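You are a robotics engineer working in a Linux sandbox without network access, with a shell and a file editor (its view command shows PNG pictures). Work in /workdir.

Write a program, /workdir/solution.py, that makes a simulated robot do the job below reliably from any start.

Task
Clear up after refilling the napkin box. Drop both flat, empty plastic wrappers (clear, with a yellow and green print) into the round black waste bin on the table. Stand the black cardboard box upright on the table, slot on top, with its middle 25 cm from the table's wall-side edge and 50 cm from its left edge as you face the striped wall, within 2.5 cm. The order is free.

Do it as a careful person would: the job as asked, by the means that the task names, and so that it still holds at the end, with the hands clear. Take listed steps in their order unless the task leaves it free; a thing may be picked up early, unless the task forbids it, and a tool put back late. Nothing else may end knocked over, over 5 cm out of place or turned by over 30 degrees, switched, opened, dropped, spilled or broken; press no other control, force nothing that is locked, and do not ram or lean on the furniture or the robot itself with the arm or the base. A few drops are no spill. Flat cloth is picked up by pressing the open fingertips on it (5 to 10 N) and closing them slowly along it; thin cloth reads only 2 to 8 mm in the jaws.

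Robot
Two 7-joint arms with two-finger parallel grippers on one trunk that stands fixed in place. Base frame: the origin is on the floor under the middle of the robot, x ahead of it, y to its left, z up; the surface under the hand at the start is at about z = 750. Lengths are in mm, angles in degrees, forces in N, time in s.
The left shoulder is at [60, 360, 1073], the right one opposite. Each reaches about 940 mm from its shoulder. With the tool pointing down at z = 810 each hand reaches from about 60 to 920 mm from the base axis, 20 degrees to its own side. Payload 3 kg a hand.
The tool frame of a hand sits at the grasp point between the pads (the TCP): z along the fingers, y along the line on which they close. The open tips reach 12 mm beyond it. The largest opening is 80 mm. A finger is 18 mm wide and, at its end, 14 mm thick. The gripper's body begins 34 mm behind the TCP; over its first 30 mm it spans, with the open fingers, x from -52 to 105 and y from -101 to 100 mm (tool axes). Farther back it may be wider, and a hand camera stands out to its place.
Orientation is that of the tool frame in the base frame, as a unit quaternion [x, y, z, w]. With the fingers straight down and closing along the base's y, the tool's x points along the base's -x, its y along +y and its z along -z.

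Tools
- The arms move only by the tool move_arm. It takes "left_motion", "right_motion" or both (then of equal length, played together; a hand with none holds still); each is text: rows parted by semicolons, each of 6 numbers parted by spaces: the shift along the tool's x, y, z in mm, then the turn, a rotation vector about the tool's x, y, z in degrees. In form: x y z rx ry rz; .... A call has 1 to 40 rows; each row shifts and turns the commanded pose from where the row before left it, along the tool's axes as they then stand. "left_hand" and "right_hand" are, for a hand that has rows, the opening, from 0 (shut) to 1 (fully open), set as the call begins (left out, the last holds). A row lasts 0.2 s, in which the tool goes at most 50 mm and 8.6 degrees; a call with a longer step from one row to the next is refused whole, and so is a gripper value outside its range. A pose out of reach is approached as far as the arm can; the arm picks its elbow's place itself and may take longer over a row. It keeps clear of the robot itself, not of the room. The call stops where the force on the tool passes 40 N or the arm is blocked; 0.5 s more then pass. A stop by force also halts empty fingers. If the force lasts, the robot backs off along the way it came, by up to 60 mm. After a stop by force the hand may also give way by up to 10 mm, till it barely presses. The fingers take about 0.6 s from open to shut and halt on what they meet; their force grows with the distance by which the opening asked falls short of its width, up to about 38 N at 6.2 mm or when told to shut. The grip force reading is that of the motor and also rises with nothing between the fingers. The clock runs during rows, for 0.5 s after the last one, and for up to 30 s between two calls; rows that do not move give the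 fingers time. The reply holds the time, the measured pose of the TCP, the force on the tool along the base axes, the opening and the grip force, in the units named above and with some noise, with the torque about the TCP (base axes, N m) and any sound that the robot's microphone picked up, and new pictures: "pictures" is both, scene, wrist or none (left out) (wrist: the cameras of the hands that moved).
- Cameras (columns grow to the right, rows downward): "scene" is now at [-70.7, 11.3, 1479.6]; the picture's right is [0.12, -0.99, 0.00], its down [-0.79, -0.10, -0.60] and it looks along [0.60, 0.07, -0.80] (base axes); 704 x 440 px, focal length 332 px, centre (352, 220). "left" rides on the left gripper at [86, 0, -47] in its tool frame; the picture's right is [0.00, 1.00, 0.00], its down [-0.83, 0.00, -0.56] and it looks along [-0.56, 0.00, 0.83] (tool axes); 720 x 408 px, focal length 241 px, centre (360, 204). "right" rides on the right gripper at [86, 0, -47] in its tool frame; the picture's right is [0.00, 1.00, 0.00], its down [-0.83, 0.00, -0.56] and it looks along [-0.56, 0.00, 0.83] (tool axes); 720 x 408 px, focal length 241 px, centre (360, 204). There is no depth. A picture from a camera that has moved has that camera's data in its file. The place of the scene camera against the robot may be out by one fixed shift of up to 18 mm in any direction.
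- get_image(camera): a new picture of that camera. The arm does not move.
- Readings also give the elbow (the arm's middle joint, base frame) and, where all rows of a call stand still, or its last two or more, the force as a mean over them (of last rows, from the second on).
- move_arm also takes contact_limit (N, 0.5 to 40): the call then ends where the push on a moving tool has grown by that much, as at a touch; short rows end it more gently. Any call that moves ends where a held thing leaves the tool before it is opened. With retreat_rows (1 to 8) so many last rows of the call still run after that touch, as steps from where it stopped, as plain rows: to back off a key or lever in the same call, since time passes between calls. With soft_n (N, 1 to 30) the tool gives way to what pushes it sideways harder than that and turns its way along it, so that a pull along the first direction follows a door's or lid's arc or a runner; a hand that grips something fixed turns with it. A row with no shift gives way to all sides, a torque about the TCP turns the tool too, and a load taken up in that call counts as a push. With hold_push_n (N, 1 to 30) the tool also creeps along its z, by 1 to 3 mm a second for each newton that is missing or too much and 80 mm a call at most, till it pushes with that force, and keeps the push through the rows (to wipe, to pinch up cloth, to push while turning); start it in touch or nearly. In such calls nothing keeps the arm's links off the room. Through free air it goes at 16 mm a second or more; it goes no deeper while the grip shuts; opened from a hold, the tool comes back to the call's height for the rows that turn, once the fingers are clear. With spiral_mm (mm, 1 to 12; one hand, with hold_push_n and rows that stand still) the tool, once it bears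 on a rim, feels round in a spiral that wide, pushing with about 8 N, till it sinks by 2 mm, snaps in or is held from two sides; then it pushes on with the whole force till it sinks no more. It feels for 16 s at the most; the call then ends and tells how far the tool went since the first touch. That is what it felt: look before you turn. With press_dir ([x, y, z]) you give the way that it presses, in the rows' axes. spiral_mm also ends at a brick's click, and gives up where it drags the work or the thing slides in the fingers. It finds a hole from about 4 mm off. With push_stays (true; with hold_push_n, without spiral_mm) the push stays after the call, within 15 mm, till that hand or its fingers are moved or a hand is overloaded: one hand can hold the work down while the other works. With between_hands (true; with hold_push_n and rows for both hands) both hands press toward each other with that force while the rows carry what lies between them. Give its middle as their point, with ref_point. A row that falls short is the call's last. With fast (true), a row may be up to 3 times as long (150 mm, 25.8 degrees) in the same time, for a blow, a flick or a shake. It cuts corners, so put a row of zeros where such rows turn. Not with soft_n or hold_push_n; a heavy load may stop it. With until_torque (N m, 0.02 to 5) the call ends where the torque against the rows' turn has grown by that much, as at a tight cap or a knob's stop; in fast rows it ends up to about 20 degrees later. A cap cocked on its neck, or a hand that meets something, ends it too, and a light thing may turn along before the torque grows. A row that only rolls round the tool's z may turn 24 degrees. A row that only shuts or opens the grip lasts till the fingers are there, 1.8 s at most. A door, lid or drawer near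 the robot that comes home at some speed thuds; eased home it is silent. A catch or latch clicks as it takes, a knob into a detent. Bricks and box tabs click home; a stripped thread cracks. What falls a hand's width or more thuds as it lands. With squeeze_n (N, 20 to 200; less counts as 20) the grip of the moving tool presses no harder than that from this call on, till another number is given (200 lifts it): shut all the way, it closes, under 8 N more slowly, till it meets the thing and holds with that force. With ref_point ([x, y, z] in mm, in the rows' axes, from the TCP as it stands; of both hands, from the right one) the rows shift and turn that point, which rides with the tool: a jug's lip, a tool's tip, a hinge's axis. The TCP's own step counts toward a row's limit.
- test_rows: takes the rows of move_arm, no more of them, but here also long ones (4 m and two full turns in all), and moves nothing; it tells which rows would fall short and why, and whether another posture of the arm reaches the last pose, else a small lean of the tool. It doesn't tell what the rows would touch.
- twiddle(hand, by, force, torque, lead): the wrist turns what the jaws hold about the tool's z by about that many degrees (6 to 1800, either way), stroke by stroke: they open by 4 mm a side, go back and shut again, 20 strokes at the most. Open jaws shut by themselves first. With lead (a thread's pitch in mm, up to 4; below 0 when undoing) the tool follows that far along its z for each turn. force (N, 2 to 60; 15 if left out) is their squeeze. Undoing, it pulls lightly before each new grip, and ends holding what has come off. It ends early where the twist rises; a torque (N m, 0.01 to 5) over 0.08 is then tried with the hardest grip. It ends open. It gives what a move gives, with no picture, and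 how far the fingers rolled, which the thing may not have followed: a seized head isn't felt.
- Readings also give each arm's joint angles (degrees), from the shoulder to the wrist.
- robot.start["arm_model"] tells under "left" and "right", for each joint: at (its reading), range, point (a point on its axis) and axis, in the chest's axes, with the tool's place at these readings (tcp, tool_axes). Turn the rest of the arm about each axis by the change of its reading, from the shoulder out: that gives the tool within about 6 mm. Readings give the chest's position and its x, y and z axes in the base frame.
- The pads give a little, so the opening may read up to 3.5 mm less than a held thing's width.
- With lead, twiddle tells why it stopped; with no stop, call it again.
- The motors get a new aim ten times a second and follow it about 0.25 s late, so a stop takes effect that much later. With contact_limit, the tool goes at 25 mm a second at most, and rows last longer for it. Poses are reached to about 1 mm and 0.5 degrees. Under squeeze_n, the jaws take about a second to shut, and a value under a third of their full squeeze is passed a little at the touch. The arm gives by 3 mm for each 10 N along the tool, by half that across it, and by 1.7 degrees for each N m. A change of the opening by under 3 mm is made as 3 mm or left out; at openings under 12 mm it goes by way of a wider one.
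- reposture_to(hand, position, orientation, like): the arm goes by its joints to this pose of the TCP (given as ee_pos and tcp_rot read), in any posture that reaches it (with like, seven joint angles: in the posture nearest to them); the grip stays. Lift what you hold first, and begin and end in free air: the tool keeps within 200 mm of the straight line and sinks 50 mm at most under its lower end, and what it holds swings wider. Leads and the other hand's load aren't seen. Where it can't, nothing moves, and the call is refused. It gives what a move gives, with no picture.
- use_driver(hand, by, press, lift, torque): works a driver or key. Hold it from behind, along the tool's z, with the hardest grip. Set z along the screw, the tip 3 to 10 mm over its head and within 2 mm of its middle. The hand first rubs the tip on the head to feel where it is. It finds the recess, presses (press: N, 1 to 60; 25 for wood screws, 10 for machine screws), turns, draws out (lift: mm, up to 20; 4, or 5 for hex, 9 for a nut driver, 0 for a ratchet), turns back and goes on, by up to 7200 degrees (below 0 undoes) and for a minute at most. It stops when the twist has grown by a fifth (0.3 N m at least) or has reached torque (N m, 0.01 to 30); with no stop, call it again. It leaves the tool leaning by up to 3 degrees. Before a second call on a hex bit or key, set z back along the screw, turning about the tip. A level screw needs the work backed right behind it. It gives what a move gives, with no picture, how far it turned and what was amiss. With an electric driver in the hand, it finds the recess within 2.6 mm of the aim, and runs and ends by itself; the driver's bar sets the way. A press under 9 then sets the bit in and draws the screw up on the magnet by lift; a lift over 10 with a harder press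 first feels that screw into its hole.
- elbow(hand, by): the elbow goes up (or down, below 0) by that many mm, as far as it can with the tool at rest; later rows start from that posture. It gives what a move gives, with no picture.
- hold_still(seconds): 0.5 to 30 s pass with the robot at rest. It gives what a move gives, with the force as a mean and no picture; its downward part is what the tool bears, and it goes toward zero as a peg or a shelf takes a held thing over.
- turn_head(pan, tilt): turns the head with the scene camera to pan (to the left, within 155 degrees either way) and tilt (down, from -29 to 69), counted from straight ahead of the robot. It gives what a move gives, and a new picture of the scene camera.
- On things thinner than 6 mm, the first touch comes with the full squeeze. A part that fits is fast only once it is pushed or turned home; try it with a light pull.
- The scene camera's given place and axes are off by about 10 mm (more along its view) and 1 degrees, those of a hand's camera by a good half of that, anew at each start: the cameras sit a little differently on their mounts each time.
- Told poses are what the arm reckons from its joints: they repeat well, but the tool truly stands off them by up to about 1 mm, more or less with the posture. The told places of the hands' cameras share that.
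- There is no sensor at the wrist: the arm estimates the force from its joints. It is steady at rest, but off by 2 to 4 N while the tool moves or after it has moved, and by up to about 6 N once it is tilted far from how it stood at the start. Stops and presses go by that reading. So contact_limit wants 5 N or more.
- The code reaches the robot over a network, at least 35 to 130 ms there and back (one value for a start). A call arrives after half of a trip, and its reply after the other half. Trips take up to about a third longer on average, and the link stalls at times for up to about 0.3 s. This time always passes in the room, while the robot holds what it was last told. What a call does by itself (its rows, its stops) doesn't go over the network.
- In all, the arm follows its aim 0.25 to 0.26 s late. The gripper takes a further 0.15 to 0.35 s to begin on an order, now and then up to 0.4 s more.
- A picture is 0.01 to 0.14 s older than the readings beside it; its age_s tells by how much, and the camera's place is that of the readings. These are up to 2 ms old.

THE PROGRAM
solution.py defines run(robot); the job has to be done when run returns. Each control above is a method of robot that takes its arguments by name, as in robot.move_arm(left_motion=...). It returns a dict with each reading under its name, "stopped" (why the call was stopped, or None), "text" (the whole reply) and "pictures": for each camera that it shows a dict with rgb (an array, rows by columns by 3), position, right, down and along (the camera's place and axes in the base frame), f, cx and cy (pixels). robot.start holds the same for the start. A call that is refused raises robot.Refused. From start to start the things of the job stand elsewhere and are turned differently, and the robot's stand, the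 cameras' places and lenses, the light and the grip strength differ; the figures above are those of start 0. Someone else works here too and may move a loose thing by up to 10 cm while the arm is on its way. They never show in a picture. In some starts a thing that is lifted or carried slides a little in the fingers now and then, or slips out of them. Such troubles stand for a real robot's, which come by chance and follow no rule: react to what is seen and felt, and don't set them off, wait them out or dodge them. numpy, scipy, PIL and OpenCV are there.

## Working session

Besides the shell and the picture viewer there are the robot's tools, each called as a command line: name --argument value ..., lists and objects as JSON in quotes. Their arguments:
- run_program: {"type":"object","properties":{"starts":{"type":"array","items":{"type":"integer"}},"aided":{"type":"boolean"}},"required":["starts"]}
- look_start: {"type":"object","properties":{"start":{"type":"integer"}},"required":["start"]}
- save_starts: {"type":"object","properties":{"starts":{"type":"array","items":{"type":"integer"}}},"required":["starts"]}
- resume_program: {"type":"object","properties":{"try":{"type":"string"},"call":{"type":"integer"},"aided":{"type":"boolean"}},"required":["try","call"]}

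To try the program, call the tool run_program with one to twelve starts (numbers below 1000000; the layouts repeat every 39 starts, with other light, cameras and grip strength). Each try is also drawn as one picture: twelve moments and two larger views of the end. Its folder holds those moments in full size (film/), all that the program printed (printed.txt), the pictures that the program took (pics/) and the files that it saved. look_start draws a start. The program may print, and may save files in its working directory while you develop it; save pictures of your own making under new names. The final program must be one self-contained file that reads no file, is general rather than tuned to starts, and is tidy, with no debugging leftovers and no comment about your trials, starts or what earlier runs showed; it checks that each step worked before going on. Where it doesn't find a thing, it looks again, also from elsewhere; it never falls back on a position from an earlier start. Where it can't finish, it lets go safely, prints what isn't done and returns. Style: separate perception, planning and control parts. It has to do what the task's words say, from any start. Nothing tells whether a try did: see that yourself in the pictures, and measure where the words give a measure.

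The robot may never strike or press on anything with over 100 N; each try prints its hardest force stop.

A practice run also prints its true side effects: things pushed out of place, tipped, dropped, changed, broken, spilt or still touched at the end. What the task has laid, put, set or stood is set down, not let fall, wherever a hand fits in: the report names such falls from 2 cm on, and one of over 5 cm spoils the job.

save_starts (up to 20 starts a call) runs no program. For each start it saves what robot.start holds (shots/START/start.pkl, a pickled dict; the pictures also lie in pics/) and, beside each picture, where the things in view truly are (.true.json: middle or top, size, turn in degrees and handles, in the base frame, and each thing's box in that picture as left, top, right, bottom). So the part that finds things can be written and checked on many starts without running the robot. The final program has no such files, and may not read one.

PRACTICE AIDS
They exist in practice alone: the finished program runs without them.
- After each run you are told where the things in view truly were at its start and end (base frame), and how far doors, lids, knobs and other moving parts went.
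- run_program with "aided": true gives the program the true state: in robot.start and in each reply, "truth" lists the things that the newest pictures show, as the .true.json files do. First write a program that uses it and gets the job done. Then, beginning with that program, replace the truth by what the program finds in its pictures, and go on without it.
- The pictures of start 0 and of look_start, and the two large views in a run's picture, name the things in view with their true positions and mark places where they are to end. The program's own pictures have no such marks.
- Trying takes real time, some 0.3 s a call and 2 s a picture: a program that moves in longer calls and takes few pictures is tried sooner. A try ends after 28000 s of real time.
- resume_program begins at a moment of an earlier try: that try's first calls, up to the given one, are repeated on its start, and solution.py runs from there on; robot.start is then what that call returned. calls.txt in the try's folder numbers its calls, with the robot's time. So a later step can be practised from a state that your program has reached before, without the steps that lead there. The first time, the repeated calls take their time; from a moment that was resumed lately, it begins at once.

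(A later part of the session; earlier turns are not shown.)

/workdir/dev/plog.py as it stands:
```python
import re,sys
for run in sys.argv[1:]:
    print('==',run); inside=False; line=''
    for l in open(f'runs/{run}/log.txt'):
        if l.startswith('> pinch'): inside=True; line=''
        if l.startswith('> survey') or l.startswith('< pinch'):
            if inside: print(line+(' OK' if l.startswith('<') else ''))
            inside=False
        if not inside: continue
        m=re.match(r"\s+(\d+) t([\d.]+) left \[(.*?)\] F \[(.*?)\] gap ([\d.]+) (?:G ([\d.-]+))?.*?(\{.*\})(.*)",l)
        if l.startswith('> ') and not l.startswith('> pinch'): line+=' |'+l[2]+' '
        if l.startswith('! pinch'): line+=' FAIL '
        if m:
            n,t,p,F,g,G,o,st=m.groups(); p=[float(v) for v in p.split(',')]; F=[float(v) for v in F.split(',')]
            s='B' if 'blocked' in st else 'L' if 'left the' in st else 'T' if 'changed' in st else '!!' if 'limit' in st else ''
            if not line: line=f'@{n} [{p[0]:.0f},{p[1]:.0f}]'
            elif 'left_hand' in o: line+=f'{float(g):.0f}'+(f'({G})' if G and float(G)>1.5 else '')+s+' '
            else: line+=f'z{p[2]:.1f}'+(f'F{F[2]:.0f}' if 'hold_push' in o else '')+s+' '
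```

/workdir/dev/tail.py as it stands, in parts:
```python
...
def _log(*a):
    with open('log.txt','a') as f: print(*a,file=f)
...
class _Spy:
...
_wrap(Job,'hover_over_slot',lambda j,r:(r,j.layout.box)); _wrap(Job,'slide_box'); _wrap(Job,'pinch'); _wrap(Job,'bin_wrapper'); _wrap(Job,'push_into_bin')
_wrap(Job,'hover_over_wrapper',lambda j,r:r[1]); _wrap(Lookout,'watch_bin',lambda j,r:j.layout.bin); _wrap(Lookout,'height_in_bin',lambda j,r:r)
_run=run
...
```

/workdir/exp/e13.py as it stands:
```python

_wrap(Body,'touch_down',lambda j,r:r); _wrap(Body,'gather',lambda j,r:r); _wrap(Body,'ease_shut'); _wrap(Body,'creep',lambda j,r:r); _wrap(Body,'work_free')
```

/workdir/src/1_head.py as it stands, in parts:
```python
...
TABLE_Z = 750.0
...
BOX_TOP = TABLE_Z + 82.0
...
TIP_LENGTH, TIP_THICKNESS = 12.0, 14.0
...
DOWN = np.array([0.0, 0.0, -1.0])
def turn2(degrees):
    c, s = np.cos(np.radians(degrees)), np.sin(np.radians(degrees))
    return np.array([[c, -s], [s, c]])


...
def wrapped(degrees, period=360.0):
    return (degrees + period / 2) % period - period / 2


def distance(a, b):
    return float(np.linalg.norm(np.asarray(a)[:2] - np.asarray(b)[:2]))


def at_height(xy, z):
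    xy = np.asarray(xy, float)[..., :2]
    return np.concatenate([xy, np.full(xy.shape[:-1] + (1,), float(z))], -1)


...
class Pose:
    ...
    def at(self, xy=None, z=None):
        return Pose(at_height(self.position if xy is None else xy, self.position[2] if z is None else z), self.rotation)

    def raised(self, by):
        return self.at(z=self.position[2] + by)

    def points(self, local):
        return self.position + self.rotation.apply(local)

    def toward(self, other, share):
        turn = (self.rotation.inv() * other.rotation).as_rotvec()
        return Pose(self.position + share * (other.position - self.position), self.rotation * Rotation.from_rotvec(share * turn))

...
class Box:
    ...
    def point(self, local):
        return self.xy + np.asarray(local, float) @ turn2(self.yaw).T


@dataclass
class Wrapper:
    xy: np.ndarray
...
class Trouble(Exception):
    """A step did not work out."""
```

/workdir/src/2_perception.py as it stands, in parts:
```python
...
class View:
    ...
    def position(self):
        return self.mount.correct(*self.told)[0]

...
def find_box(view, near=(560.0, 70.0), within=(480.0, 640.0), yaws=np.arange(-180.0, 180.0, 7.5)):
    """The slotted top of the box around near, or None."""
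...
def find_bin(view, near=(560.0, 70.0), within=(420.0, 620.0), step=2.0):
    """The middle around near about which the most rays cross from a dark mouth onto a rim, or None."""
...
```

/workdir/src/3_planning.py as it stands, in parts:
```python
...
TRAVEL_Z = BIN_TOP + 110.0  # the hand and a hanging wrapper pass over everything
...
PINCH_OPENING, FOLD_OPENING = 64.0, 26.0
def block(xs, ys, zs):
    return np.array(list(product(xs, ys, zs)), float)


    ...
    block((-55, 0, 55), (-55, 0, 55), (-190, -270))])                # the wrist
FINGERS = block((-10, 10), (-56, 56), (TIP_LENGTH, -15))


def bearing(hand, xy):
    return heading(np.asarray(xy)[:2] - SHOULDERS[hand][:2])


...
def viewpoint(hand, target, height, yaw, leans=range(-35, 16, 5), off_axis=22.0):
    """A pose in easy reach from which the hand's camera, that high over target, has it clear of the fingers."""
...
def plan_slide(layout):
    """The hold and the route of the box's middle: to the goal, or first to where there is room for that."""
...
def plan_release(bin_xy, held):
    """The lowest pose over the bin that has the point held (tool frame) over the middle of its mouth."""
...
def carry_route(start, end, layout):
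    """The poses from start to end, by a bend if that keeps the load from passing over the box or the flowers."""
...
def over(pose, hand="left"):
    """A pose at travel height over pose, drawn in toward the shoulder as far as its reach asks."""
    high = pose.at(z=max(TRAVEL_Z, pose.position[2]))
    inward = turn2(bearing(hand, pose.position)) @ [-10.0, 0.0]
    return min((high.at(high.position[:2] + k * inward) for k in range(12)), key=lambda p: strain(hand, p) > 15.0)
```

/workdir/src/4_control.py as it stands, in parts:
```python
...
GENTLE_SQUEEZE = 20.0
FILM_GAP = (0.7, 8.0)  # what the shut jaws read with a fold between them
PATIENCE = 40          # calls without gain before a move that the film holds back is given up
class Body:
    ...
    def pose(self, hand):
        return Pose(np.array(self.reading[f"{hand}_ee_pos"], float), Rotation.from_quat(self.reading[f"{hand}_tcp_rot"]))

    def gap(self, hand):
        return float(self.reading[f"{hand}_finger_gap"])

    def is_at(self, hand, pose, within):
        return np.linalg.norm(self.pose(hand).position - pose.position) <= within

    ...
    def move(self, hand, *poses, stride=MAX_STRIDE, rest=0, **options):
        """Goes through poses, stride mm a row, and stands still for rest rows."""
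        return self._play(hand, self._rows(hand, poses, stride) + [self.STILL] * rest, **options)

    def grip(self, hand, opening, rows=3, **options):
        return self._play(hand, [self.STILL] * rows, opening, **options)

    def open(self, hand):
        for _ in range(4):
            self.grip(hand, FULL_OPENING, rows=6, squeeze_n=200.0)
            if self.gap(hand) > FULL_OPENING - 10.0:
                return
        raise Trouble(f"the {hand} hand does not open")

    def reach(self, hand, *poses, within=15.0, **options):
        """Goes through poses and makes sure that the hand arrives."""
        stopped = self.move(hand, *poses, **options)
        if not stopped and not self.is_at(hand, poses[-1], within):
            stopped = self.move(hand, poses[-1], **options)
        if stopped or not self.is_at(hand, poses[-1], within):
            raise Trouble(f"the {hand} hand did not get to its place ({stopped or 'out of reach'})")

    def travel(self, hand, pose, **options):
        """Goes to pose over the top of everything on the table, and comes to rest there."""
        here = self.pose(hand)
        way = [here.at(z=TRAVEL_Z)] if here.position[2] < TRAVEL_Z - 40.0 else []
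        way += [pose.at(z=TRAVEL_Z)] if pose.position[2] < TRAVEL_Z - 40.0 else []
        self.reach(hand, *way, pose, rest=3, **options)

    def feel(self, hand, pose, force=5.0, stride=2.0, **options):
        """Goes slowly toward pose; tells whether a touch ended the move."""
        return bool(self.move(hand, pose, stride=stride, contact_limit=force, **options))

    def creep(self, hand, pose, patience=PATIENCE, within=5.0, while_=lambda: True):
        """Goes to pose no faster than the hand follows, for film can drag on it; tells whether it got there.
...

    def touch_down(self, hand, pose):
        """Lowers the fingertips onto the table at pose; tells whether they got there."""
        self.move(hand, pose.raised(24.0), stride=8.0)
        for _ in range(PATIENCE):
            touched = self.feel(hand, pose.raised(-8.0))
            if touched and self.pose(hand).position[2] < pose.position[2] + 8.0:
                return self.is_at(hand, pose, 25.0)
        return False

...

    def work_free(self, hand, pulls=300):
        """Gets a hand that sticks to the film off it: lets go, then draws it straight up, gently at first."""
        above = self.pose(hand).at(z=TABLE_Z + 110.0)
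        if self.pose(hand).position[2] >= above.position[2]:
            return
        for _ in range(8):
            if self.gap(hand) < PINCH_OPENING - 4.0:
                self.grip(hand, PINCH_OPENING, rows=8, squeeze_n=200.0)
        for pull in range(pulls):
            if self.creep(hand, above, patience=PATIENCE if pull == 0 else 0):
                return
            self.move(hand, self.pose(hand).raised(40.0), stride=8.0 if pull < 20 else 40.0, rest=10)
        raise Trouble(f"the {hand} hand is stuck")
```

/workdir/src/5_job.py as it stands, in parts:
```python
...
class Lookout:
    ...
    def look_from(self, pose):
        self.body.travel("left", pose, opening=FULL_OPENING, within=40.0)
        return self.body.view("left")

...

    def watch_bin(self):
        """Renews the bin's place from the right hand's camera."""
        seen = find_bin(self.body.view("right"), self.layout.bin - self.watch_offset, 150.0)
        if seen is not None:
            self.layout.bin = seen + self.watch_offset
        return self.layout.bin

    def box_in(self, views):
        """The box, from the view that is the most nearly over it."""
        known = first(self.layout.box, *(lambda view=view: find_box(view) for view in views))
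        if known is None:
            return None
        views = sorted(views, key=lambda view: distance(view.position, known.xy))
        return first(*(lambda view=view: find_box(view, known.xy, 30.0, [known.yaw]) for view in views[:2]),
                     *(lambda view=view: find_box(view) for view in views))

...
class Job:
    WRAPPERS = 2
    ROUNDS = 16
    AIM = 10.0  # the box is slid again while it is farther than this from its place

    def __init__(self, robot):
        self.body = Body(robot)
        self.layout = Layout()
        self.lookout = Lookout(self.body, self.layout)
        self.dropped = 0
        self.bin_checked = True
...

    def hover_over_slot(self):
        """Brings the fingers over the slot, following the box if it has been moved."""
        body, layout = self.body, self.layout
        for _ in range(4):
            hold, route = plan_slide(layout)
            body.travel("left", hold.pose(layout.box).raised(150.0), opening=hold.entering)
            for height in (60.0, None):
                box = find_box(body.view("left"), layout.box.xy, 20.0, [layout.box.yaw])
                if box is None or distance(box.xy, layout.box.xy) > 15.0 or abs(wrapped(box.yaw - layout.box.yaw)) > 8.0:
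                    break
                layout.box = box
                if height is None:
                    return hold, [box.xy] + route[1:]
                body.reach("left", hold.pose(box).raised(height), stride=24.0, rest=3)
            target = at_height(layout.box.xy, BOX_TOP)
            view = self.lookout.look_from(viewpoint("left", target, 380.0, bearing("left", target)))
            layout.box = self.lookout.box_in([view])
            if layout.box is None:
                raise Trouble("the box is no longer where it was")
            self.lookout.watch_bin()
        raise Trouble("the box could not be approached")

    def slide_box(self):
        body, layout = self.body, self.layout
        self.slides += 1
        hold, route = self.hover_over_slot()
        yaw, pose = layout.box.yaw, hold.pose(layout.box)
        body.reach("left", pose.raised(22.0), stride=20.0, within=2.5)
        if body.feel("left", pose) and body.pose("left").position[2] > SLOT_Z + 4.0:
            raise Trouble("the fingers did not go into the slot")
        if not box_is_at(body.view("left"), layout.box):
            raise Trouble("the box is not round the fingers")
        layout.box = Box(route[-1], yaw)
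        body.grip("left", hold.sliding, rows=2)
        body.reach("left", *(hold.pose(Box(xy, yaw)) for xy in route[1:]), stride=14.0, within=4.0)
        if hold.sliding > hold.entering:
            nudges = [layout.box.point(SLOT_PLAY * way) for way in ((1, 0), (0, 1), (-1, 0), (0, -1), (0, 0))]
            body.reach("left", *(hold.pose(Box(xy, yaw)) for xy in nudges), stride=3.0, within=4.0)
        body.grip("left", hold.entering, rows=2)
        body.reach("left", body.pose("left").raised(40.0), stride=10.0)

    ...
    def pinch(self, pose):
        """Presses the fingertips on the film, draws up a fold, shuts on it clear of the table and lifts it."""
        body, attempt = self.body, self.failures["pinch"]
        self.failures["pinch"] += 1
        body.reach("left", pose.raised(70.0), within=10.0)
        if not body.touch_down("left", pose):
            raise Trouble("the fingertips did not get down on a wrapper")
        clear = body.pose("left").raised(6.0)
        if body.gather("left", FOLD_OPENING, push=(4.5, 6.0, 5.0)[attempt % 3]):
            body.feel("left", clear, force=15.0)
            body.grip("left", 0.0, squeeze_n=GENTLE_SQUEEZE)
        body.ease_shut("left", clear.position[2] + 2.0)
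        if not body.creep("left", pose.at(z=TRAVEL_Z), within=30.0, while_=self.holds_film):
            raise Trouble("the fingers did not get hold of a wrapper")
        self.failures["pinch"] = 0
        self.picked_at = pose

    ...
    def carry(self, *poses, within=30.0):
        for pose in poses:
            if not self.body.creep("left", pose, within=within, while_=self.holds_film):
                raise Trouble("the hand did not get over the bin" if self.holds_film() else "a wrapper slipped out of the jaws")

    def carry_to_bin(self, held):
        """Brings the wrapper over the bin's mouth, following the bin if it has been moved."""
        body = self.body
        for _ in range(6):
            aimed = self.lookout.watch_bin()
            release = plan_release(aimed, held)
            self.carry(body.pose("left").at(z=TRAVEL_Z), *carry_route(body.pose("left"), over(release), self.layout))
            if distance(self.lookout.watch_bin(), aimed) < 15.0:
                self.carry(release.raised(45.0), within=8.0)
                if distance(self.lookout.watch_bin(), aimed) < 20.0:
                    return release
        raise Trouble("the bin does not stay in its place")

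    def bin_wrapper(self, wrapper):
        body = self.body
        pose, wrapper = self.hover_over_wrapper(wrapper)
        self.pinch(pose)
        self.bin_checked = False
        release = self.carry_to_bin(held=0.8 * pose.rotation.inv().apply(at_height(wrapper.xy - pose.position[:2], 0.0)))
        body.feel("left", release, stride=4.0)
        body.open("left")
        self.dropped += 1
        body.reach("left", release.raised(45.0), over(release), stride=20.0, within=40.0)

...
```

resume_program --try "038_start115" --call 35

```text
start 115: the program ran to its end; ended at 572 s after 206 calls; force stops 3, the hardest at 40 N; side effects: none; picture: runs/059_start115/film.png
truly, at the start (base frame, mm): spare 12-napkin pack wrapper middle [361.0, 379.0, 753.0]; waste bin middle [499.0, -183.0, 883.0], turned -30.0 degrees; 36-napkin pack wrapper middle [591.0, 390.0, 759.0]; slotted cardboard box middle [348.0, 139.0, 791.0], turned 0.0 degrees; table top [700.0, 20.0, 750.0], turned -90.0 degrees
truly, at the end (base frame, mm): waste bin middle [499.0, -183.0, 883.0], turned -30.0 degrees; slotted cardboard box middle [719.0, 149.0, 791.0], turned 0.0 degrees; table top [700.0, 20.0, 750.0], turned -90.0 degrees
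truly, parts that move: box end flap turns from 0 (shut) to 90 (open) degrees: -0 at the start, -0 to -0 on the way, -0 at the end; tuck tab turns from 0 (shut) to 80 (open) degrees: 3.1 at the start, 3.1 to 3.1 on the way, 3.1 at the end
False 0.0 [384.3 384.7 772.7] 2 56.90368390083313
Trouble (wrapper near [400. 400.]): the fingers did not get hold of a wrapper
Trouble (wrapper near [400. 400.]): the fingers did not get hold of a wrapper
Trouble (wrapper near [400. 400.]): the fingers did not get hold of a wrapper
Trouble (wrapper near [400. 400.]): the fingers did not get hold of a wrapper
Done.
```

resume_program --try "051_start120" --call 42

```text
start 120: the program ran to its end; ended at 110 s after 13 calls; force stops 0; side effects: spare wrapper is still touched; picture: runs/060_start120/film.png
truly, at the start (base frame, mm): spare 12-napkin pack wrapper middle [361.0, 479.0, 753.0]; waste bin middle [479.0, -210.0, 883.0], turned 86.0 degrees; 36-napkin pack wrapper middle [591.0, 490.0, 759.0]; slotted cardboard box middle [560.0, 219.0, 791.0], turned 0.0 degrees; table top [700.0, 121.0, 750.0], turned -90.0 degrees
truly, at the end (base frame, mm): spare 12-napkin pack wrapper middle [376.0, 478.0, 1087.0]; waste bin middle [479.0, -210.0, 883.0], turned 86.0 degrees; 36-napkin pack wrapper middle [591.0, 490.0, 759.0]; slotted cardboard box middle [720.0, 248.0, 791.0], turned 0.0 degrees; table top [700.0, 121.0, 750.0], turned -90.0 degrees
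truly, parts that move: box end flap turns from 0 (shut) to 90 (open) degrees: -0 at the start, -0 to -0 on the way, -0 at the end
True 1.4 [ 370.9  474.2 1124.8] 13 215.04787945747375
```

```bash
cd /workdir && python3 dev/plog.py 059_start115 060_start120 | cut -c1-1200; ls runs/059_start115/pics | head -50
```

```text
== 059_start115
 |e 23(12.9) 0(22.7)L  |c  OK
@25 [364,378] |t z785.6 z775.9 z769.9B  |g z768.8F-1 56(15.0)  |e 23(13.5) 0(21.6)  |c  FAIL  |w 60  |c z780.9 z783.2!! z785.9 z794.4 z812.5 z848.4 z859.4 z1124.8 
@49 [379,355] |t z785.4 z774.0 z767.8B  |g z767.4F1 60(15.2)  |e 59(17.0) 58(16.4) 57(16.0) 43(15.8) 11(13.2) 0(22.8)L  |c  FAIL  |w 62  |c z776.0 z780.9!! z780.6 z789.5 z808.0 z842.4 z860.3 z1126.0 
@77 [604,391] |t z784.7 z763.7T  |g z763.4F4 25 z767.4 2(16.8)  |e  |c z776.5 z794.5 z830.4 z902.9 z1046.7 z1125.0  OK
@111 [359,384] |t z785.9 z775.8 z771.3T z771.1 z771.1B z770.9 z770.9B z770.5 z770.5B z770.3 z770.2B z770.0 z770.0B z769.8 z769.8B  |g z769.7F1 62(15.3)  |e 36(13.8) 2(14.1)  |c z778.5  FAIL  |w 61!!  |c z790.0 z799.3 z817.0 z853.3 z859.8 z1125.4 
@146 [365,358] |t z785.5 z776.4 z772.0T z771.9T z771.9T z771.5 z770.3B z769.5 z769.0B  |g z768.9F2 61(15.8)  |e 27 0(14.0)  |c  FAIL  |w 64  |c z784.8 z802.6 z838.9 z860.0 z1125.5 
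@175 [362,369] |t z785.7 z766.4T  |g z766.2F4 25 z771.3 2(16.9)  |e  |c z780.6 z798.6 z834.3 z907.5 z1051.4 z1124.7  OK
== 060_start120
 |e 24(17.6) 8(18.8) 2(18.5)  |c z776.2 z778.3 z779.5 z780.5B z791.0 z808.5 z844.5 z916.5 z1061.1 z1124.8  OK
062_scene.json
062_scene.png
066_left.json
066_left.png
068_left.json
068_left.png
071_left.json
071_left.png
073_left.json
073_left.png
074_right.json
074_right.png
077_left.json
077_left.png
101_left.json
101_left.png
104_left.json
104_left.png
105_right.json
105_right.png
107_left.json
107_left.png
136_left.json
136_left.png
138_left.json
138_left.png
139_right.json
139_right.png
141_left.json
141_left.png
157_right.json
157_right.png
160_right.json
160_right.png
162_right.json
162_right.png
168_left.json
168_left.png
170_left.json
170_left.png
171_right.json
171_right.png
173_right.json
173_right.png
175_right.json
175_right.png
178_left.json
178_left.png
213_left.json
213_left.png
```

```bash
cd /workdir && python3 - <<'EOF'
from PIL import Image
import glob,os
fs=['runs/038_start115/pics/'+f for f in sorted(os.listdir('runs/038_start115/pics')) if f.endswith('left.png')]
print(fs)
ims=['runs/059_start115/pics/077_left.png','runs/059_start115/pics/107_left.png','runs/059_start115/pics/178_left.png','runs/059_start115/pics/213_left.png']
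W=Image.new('RGB',(1440,816))
for i,f in enumerate(ims):
    W.paste(Image.open(f),((i%2)*720,(i//2)*408))
W.save('view/bad.png')
EOF
sed -n 1,12p runs/059_start115/log.txt | cut -c1-300; grep -n "^[<>!]" runs/059_start115/log.txt | sed -n 1,5p; sed -n 45,75p runs/059_start115/log.txt | cut -c1-330
```

```text
['runs/038_start115/pics/000_left.png', 'runs/038_start115/pics/005_left.png', 'runs/038_start115/pics/007_left.png', 'runs/038_start115/pics/010_left.png', 'runs/038_start115/pics/012_left.png', 'runs/038_start115/pics/016_left.png', 'runs/038_start115/pics/018_left.png', 'runs/038_start115/pics/022_left.png', 'runs/038_start115/pics/031_left.png', 'runs/038_start115/pics/034_left.png', 'runs/038_start115/pics/037_left.png', 'runs/038_start115/pics/071_left.png', 'runs/038_start115/pics/074_left.png', 'runs/038_start115/pics/077_left.png', 'runs/038_start115/pics/080_left.png', 'runs/038_start115/pics/109_left.png', 'runs/038_start115/pics/111_left.png', 'runs/038_start115/pics/120_left.png', 'runs/038_start115/pics/148_left.png', 'runs/038_start115/pics/150_left.png']
> pinch
> ease_shut
  1 t74.8 left [382.5, 383.9, 769.3] F [-1.3, -0.8, 0.7] gap 23.2 G 12.9 q46 [151.5, 2.1, 36.8] {'squeeze_n': 20.0, 'left_hand': 0.0}  
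  2 t78.6 left [384.3, 384.7, 772.7] F [-1.5, -1.3, 0.5] gap 0.0 G 22.7 q46 [151.3, 2.0, 37.5] {'squeeze_n': 20.0, 'left_hand': 0.0} stopped in row 17 (left hand): the held thing left the tool; the commanded pose is now the measured one 
< ease_shut cpu 0.1 
> creep
< creep cpu 0.0 False
< pinch
> work_free
  3 t86.4 left [384.2, 384.9, 772.2] F [-1.1, -1.1, 0.7] gap 63.7 G 0.0 q46 [151.6, 2.0, 36.8] {'squeeze_n': 200.0, 'left_hand': 0.8}  
> creep
  4 t89.3 left [379.7, 384.3, 774.1] F [-0.1, -0.8, 1.1] gap 63.7 G 0.1 q46 [152.0, 1.6, 37.9] {'contact_limit': 15.0}  
1:> pinch
2:> ease_shut
5:< ease_shut cpu 0.1 
6:> creep
7:< creep cpu 0.0 False
  26 t134.2 left [364.1, 378.7, 785.6] F [-0.2, -1.0, 0.4] gap 63.7 G 0.0 q46 [150.3, -0.7, 46.7] {}  
  27 t137.9 left [371.2, 379.7, 775.9] F [-0.6, -0.8, 0.2] gap 63.7 G 0.0 q46 [149.1, -0.5, 44.6] {'contact_limit': 5.0}  
  28 t141.4 left [377.5, 379.1, 769.9] F [-0.7, -0.9, -0.6] gap 63.7 G 0.1 q46 [148.2, -0.2, 43.1] {'contact_limit': 5.0} stopped in row 12 (left hand): the arm was blocked; the commanded pose is now the measured one 
< touch_down cpu 0.0 True
> gather
  29 t142.6 left [379.1, 378.9, 768.8] F [-0.9, -0.8, -0.9] gap 63.7 G 0.0 q46 [148.3, -0.2, 42.5] {'hold_push_n': 4.5}  
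  30 t149.0 left [379.9, 378.9, 767.7] F [-0.7, -0.9, -0.3] gap 55.9 G 15.0 q46 [148.1, -0.3, 42.4] {'squeeze_n': 20.0, 'hold_push_n': 4.5, 'left_hand': 0.325}  
< gather cpu 0.0 False
> ease_shut
  31 t155.8 left [377.2, 379.9, 771.3] F [-1.2, -1.2, -0.8] gap 22.7 G 13.5 q46 [148.3, -0.2, 43.8] {'squeeze_n': 20.0, 'left_hand': 0.0}  
  32 t163.4 left [376.1, 379.3, 775.4] F [-0.6, -1.0, -1.3] gap 0.0 G 21.6 q46 [148.4, -0.1, 44.9] {'squeeze_n': 20.0, 'left_hand': 0.0}  
< ease_shut cpu 0.1 
> creep
< creep cpu 0.0 False
! pinch the fingers did not get hold of a wrapper
! bin_wrapper the fingers did not get hold of a wrapper
> work_free
  33 t171.1 left [381.6, 379.6, 777.8] F [-0.6, -1.2, -1.2] gap 60.5 G 0.1 q46 [148.0, 0.1, 45.0] {'squeeze_n': 200.0, 'left_hand': 0.8}  
> creep
  34 t173.8 left [376.8, 379.4, 780.9] F [-0.2, -0.6, 0.0] gap 64.3 G 0.0 q46 [148.6, 0.1, 46.0] {'contact_limit': 15.0}  
  35 t174.7 left [372.3, 380.1, 783.2] F [-0.6, -0.8, 0.5] gap 64.5 G 0.1 q46 [149.1, -0.1, 46.5] {'contact_limit': 15.0} stopped in row 2 (left hand): the force on the tool passed its limit at 40 N (the readings are from after the  
  36 t177.7 left [374.2, 379.6, 785.9] F [0.9, -0.3, 1.3] gap 64.5 G 0.1 q46 [148.9, 0.0, 46.9] {'contact_limit': 15.0}  
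  37 t179.6 left [374.0, 379.4, 794.4] F [0.9, -0.2, 1.6] gap 64.5 G 0.1 q46 [149.2, 0.1, 48.2] {'contact_limit': 15.0}  
  38 t181.4 left [374.2, 379.4, 812.5] F [-1.0, 0.4, 0.9] gap 64.5 G 0.0 q46 [150.1, 0.2, 50.3] {'contact_limit': 15.0}  
  39 t183.3 left [375.9, 379.6, 848.4] F [-1.5, 1.2, 0.4] gap 64.5 G 0.1 q46 [150.1, 0.3, 56.2] {}  
  40 t184.1 left [375.9, 379.4, 859.4] F [-0.5, 0.8, 1.3] gap 64.5 G 0.1 q46 [150.1, 0.4, 58.1] {}  
< creep cpu 0.0 True
< work_free cpu 0.1 
  41 t187.1 left [376.7, 378.9, 1124.8] F [0.9, 0.2, 1.4] gap 64.5 G 0.0 q46 [131.4, 0.3, 101.5] {}  
> survey
  42 t190.0 left [501.5, 29.7, 1268.0] F [-0.7, 0.3, -0.1] gap 79.9 G 0.0 q46 [64.3, 4.2, 118.4] {'left_hand': 1.0}  
```

View /workdir/view/bad.png

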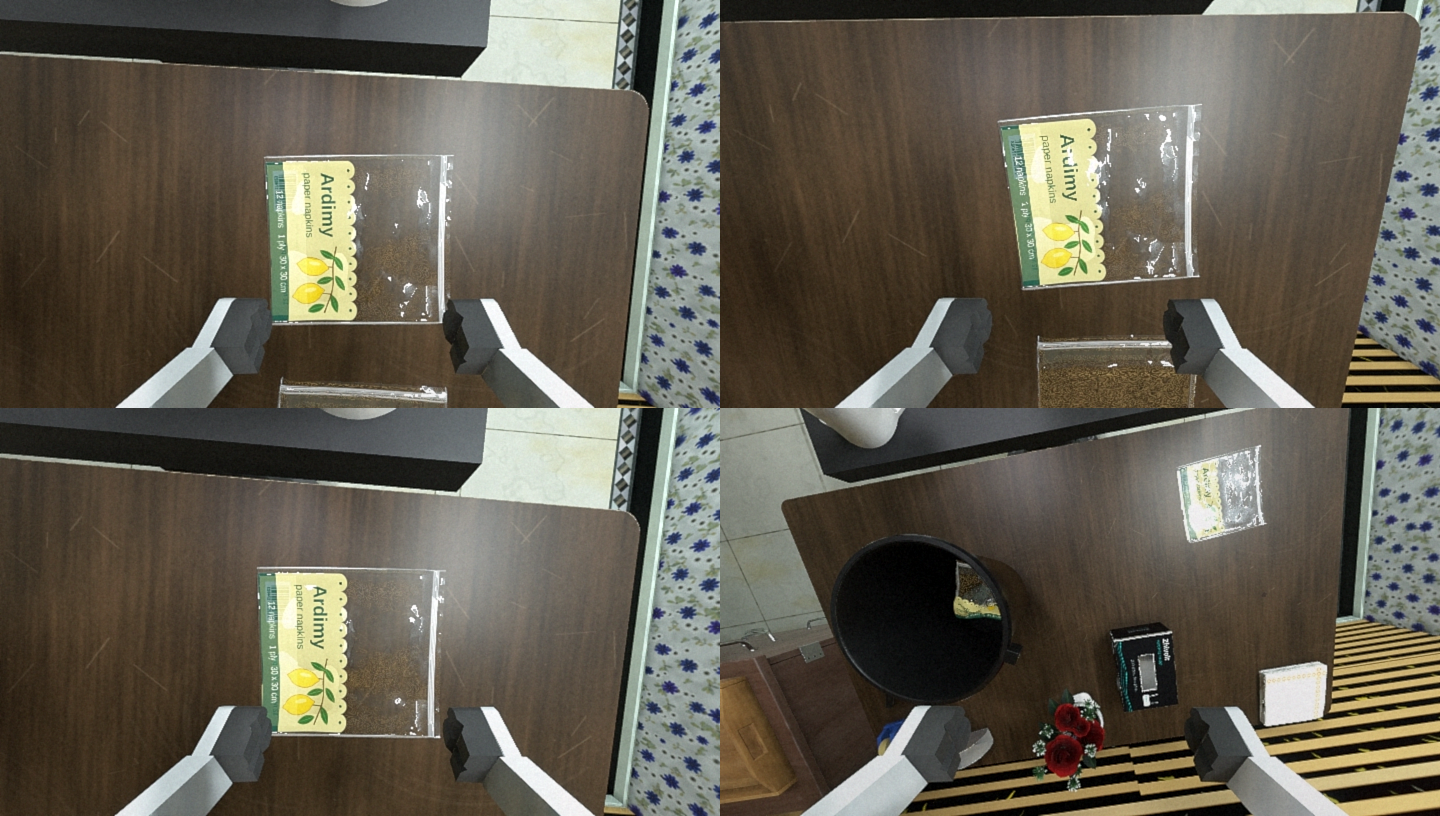

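```bash
cd /workdir && python3 - <<'EOF'
p='src/4_control.py'; s=open(p).read()
old=s[s.index('    def touch_down(self'):s.index('    def work_free')]
new='''    def tip_height(self, hand):
        return self.pose(hand).points(FINGERTIPS)[:, 2].min() - TABLE_Z

    def touch_down(self, hand, pose):
        """Lowers the fingertips onto the table at pose; tells whether they got there."""
        self.move(hand, pose.raised(24.0), stride=8.0)
        for _ in range(PATIENCE):
            if self.feel(hand, pose.raised(-8.0)) and self.tip_height(hand) < 5.5:
                break
        return self.tip_height(hand) < 10.0 and self.is_at(hand, pose, 30.0)

    def gather(self, hand, opening, push):
        """Presses the fingertips on the table and closes them along it; tells whether they got to the opening."""
        press = {"hold_push_n": push, "press_dir": self.pose(hand).rotation.inv().apply(DOWN).tolist()}
        self.grip(hand, None, **press)
        self.grip(hand, opening, squeeze_n=GENTLE_SQUEEZE, **press)
        return self.gap(hand) <= opening + 4.0

    def ease_shut(self, hand):
        """Shuts jaws that the film holds back, taking the fingertips off the table as they come together."""
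        best, idle = self.gap(hand), 0
        while self.gap(hand) > FILM_GAP[1] and idle <= PATIENCE:
            height = np.interp(self.gap(hand), [FOLD_OPENING + 8.0, PINCH_OPENING], [11.0, 4.0]) if False else (11.0 if self.gap(hand) < 36.0 else 0.0)
            self.move(hand, self.pose(hand).raised(np.clip(height - self.tip_height(hand), 0.0, 6.0)), stride=1.0, rest=15,
                      opening=0.0 if self.gap(hand) < 36.0 else FOLD_OPENING, squeeze_n=GENTLE_SQUEEZE)
            best, idle = (self.gap(hand), 0) if self.gap(hand) < best - 1.0 else (best, idle + 1)
        self.pace = self.MIN_PACE

'''
s=s.replace(old,new)
open(p,'w').write(s)
p='src/3_planning.py'; s=open(p).read()
s=s.replace('FINGERS = block((-10, 10), (-56, 56), (TIP_LENGTH, -15))\n','FINGERS = block((-10, 10), (-56, 56), (TIP_LENGTH, -15))\nFINGERTIPS = block((-9, 9), (0,), (TIP_LENGTH,))\n')
open(p,'w').write(s)
p='src/5_job.py'; s=open(p).read()
s=s.replace('''        clear = body.pose("left").raised(6.0)
''','').replace('body.feel("left", clear, force=15.0)','body.feel("left", body.pose("left").raised(6.0), force=15.0)').replace('body.ease_shut("left", clear.position[2] + 2.0)','body.ease_shut("left")')
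open(p,'w').write(s)
EOF
cat > exp/e23.py <<'EOF'

def run(robot):
    robot=_Spy(robot); job=Job(robot); b=job.body
    _log('> pinch'); t=_time.time()
    here=b.pose('left'); print('from',here.position,b.gap('left'))
    b.ease_shut('left')
    r=b.creep('left',here.at(z=900),within=30.0,while_=job.holds_film)
    print(r,b.gap('left'),b.pose('left').position,robot.n,_time.time()-t)
    if not r:
        b.work_free('left')
        b.touch_down('left',here.at(z=762))
    _log('< pinch')
EOF
dev/build.sh "exp/e13.py exp/e23.py"
for t in 028_start1004:22 028_start1009:48 032_start1017:22 036_start1028:27 024_start103:86 051_start123:37; do r=${t%:*}; n=${t#*:}; echo $t; grep -E "^ *($((n-1))|$n|$((n+1)))\b" runs/$r/calls.txt | cut -c1-220; done
```

```text
028_start1004:22
21 45.9 s move_arm
22 48.0 s move_arm
23 49.4 s move_arm
028_start1009:48
47 105.5 s move_arm
48 109.5 s move_arm
49 110.8 s move_arm
032_start1017:22
21 42.9 s move_arm
22 45.5 s move_arm
23 46.9 s move_arm
036_start1028:27
26 46.8 s get_image
27 48.6 s move_arm
28 49.9 s move_arm
024_start103:86
85 158.6 s move_arm
86 161.3 s move_arm
87 165.9 s move_arm
051_start123:37
36 68.9 s move_arm
37 72.6 s move_arm
38 75.4 s move_arm
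```

resume_program --try "038_start115" --call 35

```text
start 115: the program ran to its end; ended at 111 s after 14 calls; force stops 0; side effects: spare wrapper is still touched; picture: runs/061_start115/film.png
truly, at the start (base frame, mm): spare 12-napkin pack wrapper middle [361.0, 379.0, 753.0]; waste bin middle [499.0, -183.0, 883.0], turned -30.0 degrees; 36-napkin pack wrapper middle [591.0, 390.0, 759.0]; slotted cardboard box middle [348.0, 139.0, 791.0], turned 0.0 degrees; table top [700.0, 20.0, 750.0], turned -90.0 degrees
truly, at the end (base frame, mm): spare 12-napkin pack wrapper middle [363.0, 370.0, 753.0]; waste bin middle [499.0, -183.0, 883.0], turned -30.0 degrees; 36-napkin pack wrapper middle [591.0, 390.0, 759.0]; slotted cardboard box middle [719.0, 149.0, 791.0], turned 0.0 degrees; table top [700.0, 20.0, 750.0], turned -90.0 degrees; box end flap middle [628.0, 150.0, 792.0], turned to -0.0 degrees (shut 0.0, open 90.0)
truly, parts that move: box end flap turns from 0 (shut) to 90 (open) degrees: -0 at the start, -0 to -0 on the way, -0 at the end
from [385.3 384.4 765.9] 51.0
False 0.0 [385.4 384.4 771.3] 7 113.7788188457489
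```

```bash
cd /workdir && python3 dev/plog.py 061_start115 | cut -c1-1200; for r in 028_start1004 028_start1009 032_start1017 036_start1028; do echo $r; head -c 900 runs/$r/printed.txt; done
```

```text
== 061_start115
 |e 48(15.7) 47(16.2) 47(14.7) 46(14.6) 44(15.1) 25L 0(19.5)  |c  |w 64  |c z781.0 z798.1 z834.1 z860.1  |t z786.2 z766.0T  OK
028_start1004
028_start1009
032_start1017
036_start1028
```

resume_program --try "051_start123" --call 37

```text
start 123: the program ran to its end; ended at 243 s after 47 calls; force stops 0; side effects: spare wrapper is still touched; picture: runs/062_start123/film.png
truly, at the start (base frame, mm): spare 12-napkin pack wrapper middle [361.0, 479.0, 753.0]; waste bin middle [454.0, -130.0, 883.0], turned 171.0 degrees; 36-napkin pack wrapper middle [591.0, 490.0, 759.0]; slotted cardboard box middle [427.0, 107.0, 791.0], turned 0.0 degrees; table top [700.0, 121.0, 750.0], turned -90.0 degrees
truly, at the end (base frame, mm): spare 12-napkin pack wrapper middle [363.0, 477.0, 755.0]; waste bin middle [454.0, -130.0, 883.0], turned 171.0 degrees; 36-napkin pack wrapper middle [591.0, 490.0, 759.0]; slotted cardboard box middle [721.0, 249.0, 791.0], turned 0.0 degrees; table top [700.0, 121.0, 750.0], turned -90.0 degrees; box end flap middle [631.0, 249.0, 792.0], turned to -0.0 degrees (shut 0.0, open 90.0); tuck tab middle [639.0, 249.0, 829.0], turned to 3.1 degrees (shut 0.0, open 80.0)
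truly, parts that move: tuck tab turns from 0 (shut) to 80 (open) degrees: 3.1 at the start, 3.1 to 3.1 on the way, 3.1 at the end; box end flap turns from 0 (shut) to 90 (open) degrees: 0 at the start, 0 to 0 on the way, -0 at the end
from [365.1 478.7 766.5] 63.9
False 0.0 [363.  478.4 778.5] 39 807.2445559501648
```

resume_program --try "024_start103" --call 86

```text
start 103: the program ran to its end; ended at 222 s after 24 calls; force stops 0; side effects: napkin wrapper is still touched; picture: runs/063_start103/film.png
truly, at the start (base frame, mm): spare 12-napkin pack wrapper middle [411.0, 479.0, 753.0]; waste bin middle [531.0, -49.0, 883.0], turned -15.0 degrees; 36-napkin pack wrapper middle [641.0, 490.0, 759.0]; slotted cardboard box middle [590.0, 228.0, 791.0], turned 0.0 degrees; table top [750.0, 120.0, 750.0], turned -90.0 degrees
truly, at the end (base frame, mm): spare 12-napkin pack wrapper middle [524.0, -51.0, 775.0]; waste bin middle [531.0, -49.0, 883.0], turned -15.0 degrees; 36-napkin pack wrapper middle [627.0, 499.0, 780.0]; slotted cardboard box middle [770.0, 249.0, 791.0], turned 0.0 degrees; table top [750.0, 120.0, 750.0], turned -90.0 degrees; box end flap middle [680.0, 249.0, 792.0], turned to -0.0 degrees (shut 0.0, open 90.0); paper napkin middle [930.0, 632.0, 765.0], its own corners [[855.0, 558.0, 765.0], [1005.0, 557.0, 765.0], [1005.0, 707.0, 765.0], [855.0, 708.0, 765.0]], 100% lying open; paper napkin middle [930.0, 633.0, 753.0], its own corners [[855.0, 558.0, 753.0], [1005.0, 558.0, 753.0], [1005.0, 708.0, 753.0], [855.0, 708.0, 753.0]], 100% lying open; paper napkin middle [931.0, 633.0, 769.0], its own corners [[855.0, 559.0, 768.0], [1005.0, 557.0, 768.0], [1006.0, 707.0, 768.0], [856.0, 709.0, 769.0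]], 100% lying open; flower pot middle [841.0, 78.0, 790.0], turned -78.0 degrees
truly, parts that move: tuck tab turns from 0 (shut) to 80 (open) degrees: 3.1 at the start, 3.1 to 3.1 on the way, 3.1 at the end; box end flap turns from 0 (shut) to 90 (open) degrees: 0 at the start, 0 to 0 on the way, -0 at the end
from [668.7 490.6 763.7] 12.0
False 0.0 [655.9 486.7 836.4] 19 514.9745066165924
```

resume_program --try "028_start1004" --call 22

```text
start 1004: the program ran to its end; ended at 193 s after 72 calls; force stops 0; side effects: spare wrapper is still touched; picture: runs/064_start1004/film.png
truly, at the start (base frame, mm): spare 12-napkin pack wrapper middle [361.0, 429.0, 753.0]; waste bin middle [512.0, -236.0, 883.0], turned 171.0 degrees; 36-napkin pack wrapper middle [591.0, 440.0, 759.0]; slotted cardboard box middle [409.0, 222.0, 791.0], turned 0.0 degrees; table top [700.0, 71.0, 750.0], turned -90.0 degrees; artificial rose bunch middle [707.0, 6.0, 879.0], turned -90.0 degrees
truly, at the end (base frame, mm): spare 12-napkin pack wrapper middle [361.0, 430.0, 767.0]; waste bin middle [512.0, -236.0, 883.0], turned 171.0 degrees; 36-napkin pack wrapper middle [602.0, 440.0, 759.0]; slotted cardboard box middle [409.0, 222.0, 791.0], turned 0.0 degrees; table top [700.0, 71.0, 750.0], turned -90.0 degrees; box end flap middle [319.0, 222.0, 792.0], turned to 0.0 degrees (shut 0.0, open 90.0)
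truly, parts that move: box end flap turns from 0 (shut) to 90 (open) degrees: 0 at the start, 0 to 0 on the way, 0 at the end
from [404.3 436.9 766. ] 5.8
False 0.0 [389.9 434.9 797.1] 65 1060.651864528656
```

resume_program --try "032_start1017" --call 22

```text
start 1017: the program ran to its end; ended at 60 s after 6 calls; force stops 0; side effects: spare wrapper is still touched; picture: runs/065_start1017/film.png
truly, at the start (base frame, mm): spare 12-napkin pack wrapper middle [361.0, 479.0, 753.0]; waste bin middle [479.0, -210.0, 883.0], turned 86.0 degrees; 36-napkin pack wrapper middle [591.0, 490.0, 759.0]; slotted cardboard box middle [560.0, 219.0, 791.0], turned 0.0 degrees; table top [700.0, 121.0, 750.0], turned -90.0 degrees
truly, at the end (base frame, mm): spare 12-napkin pack wrapper middle [356.0, 473.0, 863.0]; waste bin middle [479.0, -210.0, 883.0], turned 86.0 degrees; 36-napkin pack wrapper middle [588.0, 493.0, 765.0]; slotted cardboard box middle [560.0, 219.0, 791.0], turned 0.0 degrees; table top [700.0, 121.0, 750.0], turned -90.0 degrees; box end flap middle [470.0, 219.0, 792.0], turned to 0.0 degrees (shut 0.0, open 90.0)
truly, parts that move: box end flap turns from 0 (shut) to 90 (open) degrees: 0 at the start, 0 to 0 on the way, 0 at the end
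from [337.6 466.9 766.4] 40.3
True 1.7 [337.3 466.8 900.5] 6 61.44684815406799
```

```bash
cd /workdir && python3 dev/plog.py $(ls runs | tail -4) | cut -c1-1500
```

```text
== 062_start123
 |e 45(16.9) 44(14.9) 44(16.4) 44(15.8) 44(15.4) 44(16.3) 43(15.4) 43(15.8) 43(14.3) 43(14.7) 42(16.0) 42(15.1) 42(16.3) 41(15.7) 41(14.9) 41(15.5) 40(14.3) 40(15.8) 40(14.4) 39(16.0) 39(15.4) 39(16.7) 38(15.6) 38(15.4) 38(15.3) 38(14.6) 38(16.3) 38(16.2) 38(15.5) 37(15.1) 37(14.2) 37(15.8) 37(15.4) 36(15.0) 36(16.5) 36(14.8) 34(16.2) 29(14.3) 0(22.3)L  |c  |w 64  |c z788.7 z806.2 z842.2 z859.8  |t z786.1 z766.7 z766.6T  OK
== 063_start103
 |e 6(28.5)  |c z764.6 z764.8 z765.1B z770.3 z770.5 z771.3 z772.9 z790.3 z810.6 z833.3 z834.8 z835.0 z834.9 z835.0B z835.3 z835.6 z835.7 z836.4T  |w 64  |c z843.4 z861.7  |t z800.1 z764.3T  OK
== 064_start1004
 |e  |c z766.2 z766.3 z766.3 z766.3B z766.5 z766.6 z766.7 z766.6B z766.7 z766.8 z766.8 z766.8B z766.9 z766.9 z767.0 z766.9B z767.1 z766.9 z767.0 z767.0B z767.1 z767.1 z767.2 z767.2B z767.3 z767.4 z767.6 z767.6B z767.7 z767.8 z767.9 z767.8B z768.0 z768.1 z768.1 z768.1B z768.2 z768.5 z768.6 z768.9 z768.8B z769.0 z769.2 z769.4 z769.6 z769.6B z769.7 z770.1 z770.4 z770.5B z770.7 z771.3 z771.5 z771.8B z772.0 z772.7 z773.0 z773.0B z773.2 z773.9 z774.3T z774.6 z792.9 z793.8 z797.1L  |w 64  |c z807.1 z825.1 z860.2  |t z785.7 z770.5 z767.2T  OK
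== 065_start1017
 |e 25L 2(24.9)  |c z781.1 z799.1 z834.7 z900.5  OK
```

```bash
cd /workdir && python3 - <<'EOF'
p='src/4_control.py'; s=open(p).read()
old=s[s.index('    def ease_shut(self'):s.index('    def work_free')]
new='''    def ease_shut(self, hand):
        """Shuts jaws that the film holds back, without pressing; with a fold drawn up they leave the table."""
        best, idle = self.gap(hand), 0
        while self.gap(hand) > FILM_GAP[1] and idle <= PATIENCE:
            folded = self.gap(hand) < FOLD_OPENING + 10.0
            rise = np.clip(11.0 - self.tip_height(hand), 0.0, 6.0) if folded else 0.0
            self.move(hand, self.pose(hand).raised(rise), stride=1.0, rest=15,
                      opening=0.0 if folded else FOLD_OPENING, squeeze_n=GENTLE_SQUEEZE)
            best, idle = (self.gap(hand), 0) if self.gap(hand) < best - 1.0 else (best, idle + 1)
        self.pace = self.MIN_PACE

'''
s=s.replace(old,new)
open(p,'w').write(s)

p='src/5_job.py'; s=open(p).read()
old=s[s.index('    def watch_bin(self'):s.index('    def box_in(self')]
new='''    def bin_shift(self):
        """Renews the bin's place from the right hand's camera; tells how far it is from the last one."""
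        before = self.layout.bin
        seen = find_bin(self.body.view("right"), before - self.watch_offset, 150.0)
        if seen is not None:
            self.layout.bin = seen + self.watch_offset
        return distance(self.layout.bin, before)

'''
s=s.replace(old,new)
old=s[s.index('    def hover_over_slot(self'):s.index('    def slide_box(self')]
new='''    def hover_over_slot(self):
        """Brings the fingers over the slot, planning anew if the box or the bin has been moved."""
        body, layout = self.body, self.layout
        for _ in range(4):
            hold, route = plan_slide(layout)
            body.travel("left", hold.pose(layout.box).raised(150.0), opening=hold.entering)
            for height in (60.0, None):
                box = find_box(body.view("left"), layout.box.xy, 20.0, [layout.box.yaw])
                if self.lookout.bin_shift() > 20.0 or box is None or not box.is_near(layout.box):
                    break
                layout.box = box
                if height is None:
                    return hold, [box.xy] + route[1:]
                body.reach("left", hold.pose(box).raised(height), stride=24.0, rest=3)
            target = at_height(layout.box.xy, BOX_TOP)
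            view = self.lookout.look_from(viewpoint("left", target, 380.0, bearing("left", target)))
            layout.box = self.lookout.box_in([view])
            if layout.box is None:
                raise Trouble("the box is no longer where it was")
        raise Trouble("the box could not be approached")

'''
s=s.replace(old,new)
old=s[s.index('    def carry_to_bin(self'):s.index('    def bin_wrapper(self')]
new='''    def carry_to_bin(self, held):
        """Brings the wrapper over the bin's mouth, following the bin if it has been moved."""
        body = self.body
        self.lookout.bin_shift()
        for _ in range(6):
            release = plan_release(self.layout.bin, held)
            self.carry(body.pose("left").at(z=TRAVEL_Z), *carry_route(body.pose("left"), over(release), self.layout))
            if self.lookout.bin_shift() < 15.0:
                self.carry(release.raised(45.0), within=8.0)
                if self.lookout.bin_shift() < 15.0:
                    return release
        raise Trouble("the bin does not stay in its place")

'''
s=s.replace(old,new)
s=s.replace('ROUNDS = 16','ROUNDS = 24')
open(p,'w').write(s)

p='src/1_head.py'; s=open(p).read()
s=s.replace('''        return self.xy + np.asarray(local, float) @ turn2(self.yaw).T
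''','''        return self.xy + np.asarray(local, float) @ turn2(self.yaw).T

    def is_near(self, other):
        return distance(self.xy, other.xy) < 15.0 and abs(wrapped(self.yaw - other.yaw)) < 8.0
''')
open(p,'w').write(s)
EOF
sed -i "s/_wrap(Lookout,'watch_bin',lambda j,r:j.layout.bin)/_wrap(Lookout,'bin_shift',lambda j,r:(round(r,1),j.layout.bin))/" dev/tail.py
cat > exp/e24.py <<'EOF'

# injected faults: stale layout (as if things had been moved) and wrappers let slip on the way
import os as _os
_rng=np.random.default_rng(int(''.join(c for c in _os.path.basename(_os.getcwd()).split('start')[-1] if c.isdigit()) or _time.time()) if 'start' in _os.getcwd() else None)
def _off(r=95.0):
    return turn2(_rng.uniform(0,360))@[_rng.uniform(0.5,1)*r,0]
_state=Counter()
_hs=Job.hover_over_slot
def _h1(self):
    if not _state['box']:
        _state['box']=1; o=_off(); self.layout.box=Box(self.layout.box.xy+o,self.layout.box.yaw+_rng.uniform(-20,20)); _log('INJECT box',o)
    return _hs(self)
Job.hover_over_slot=_h1
_hw=Job.hover_over_wrapper
def _h2(self,w):
    if _state['w']<2:
        _state['w']+=1; o=_off(); w=Wrapper(w.xy+o,w.print_xy+o,w.area); _log('INJECT wrapper',o)
    return _hw(self,w)
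Job.hover_over_wrapper=_h2
_cb=Job.carry_to_bin
def _c1(self,held):
    _state['carry']+=1
    if _state['carry'] in (1,3):
        b=self.body; release=plan_release(self.layout.bin,held); here=b.pose('left')
        mid,end=carry_route(here,over(release),self.layout); f=_rng.uniform(0.0,0.9)
        p=here.toward(mid,2*f) if f<0.5 else mid.toward(end,2*f-1)
        if f>=0.5: self.carry(mid)
        self.carry(p); b.grip('left',30.0); b.grip('left',0.0,rows=6)
        print('INJECT slip at %.2f'%f,b.pose('left').position,b.gap('left')); _log('INJECT slip',f)
    else:
        o=_off(); self.layout.bin=self.layout.bin+o; _log('INJECT bin',o)
    return _cb(self,held)
Job.carry_to_bin=_c1
EOF
dev/build.sh "exp/e13.py exp/e24.py"
```

```text
(no output)
```

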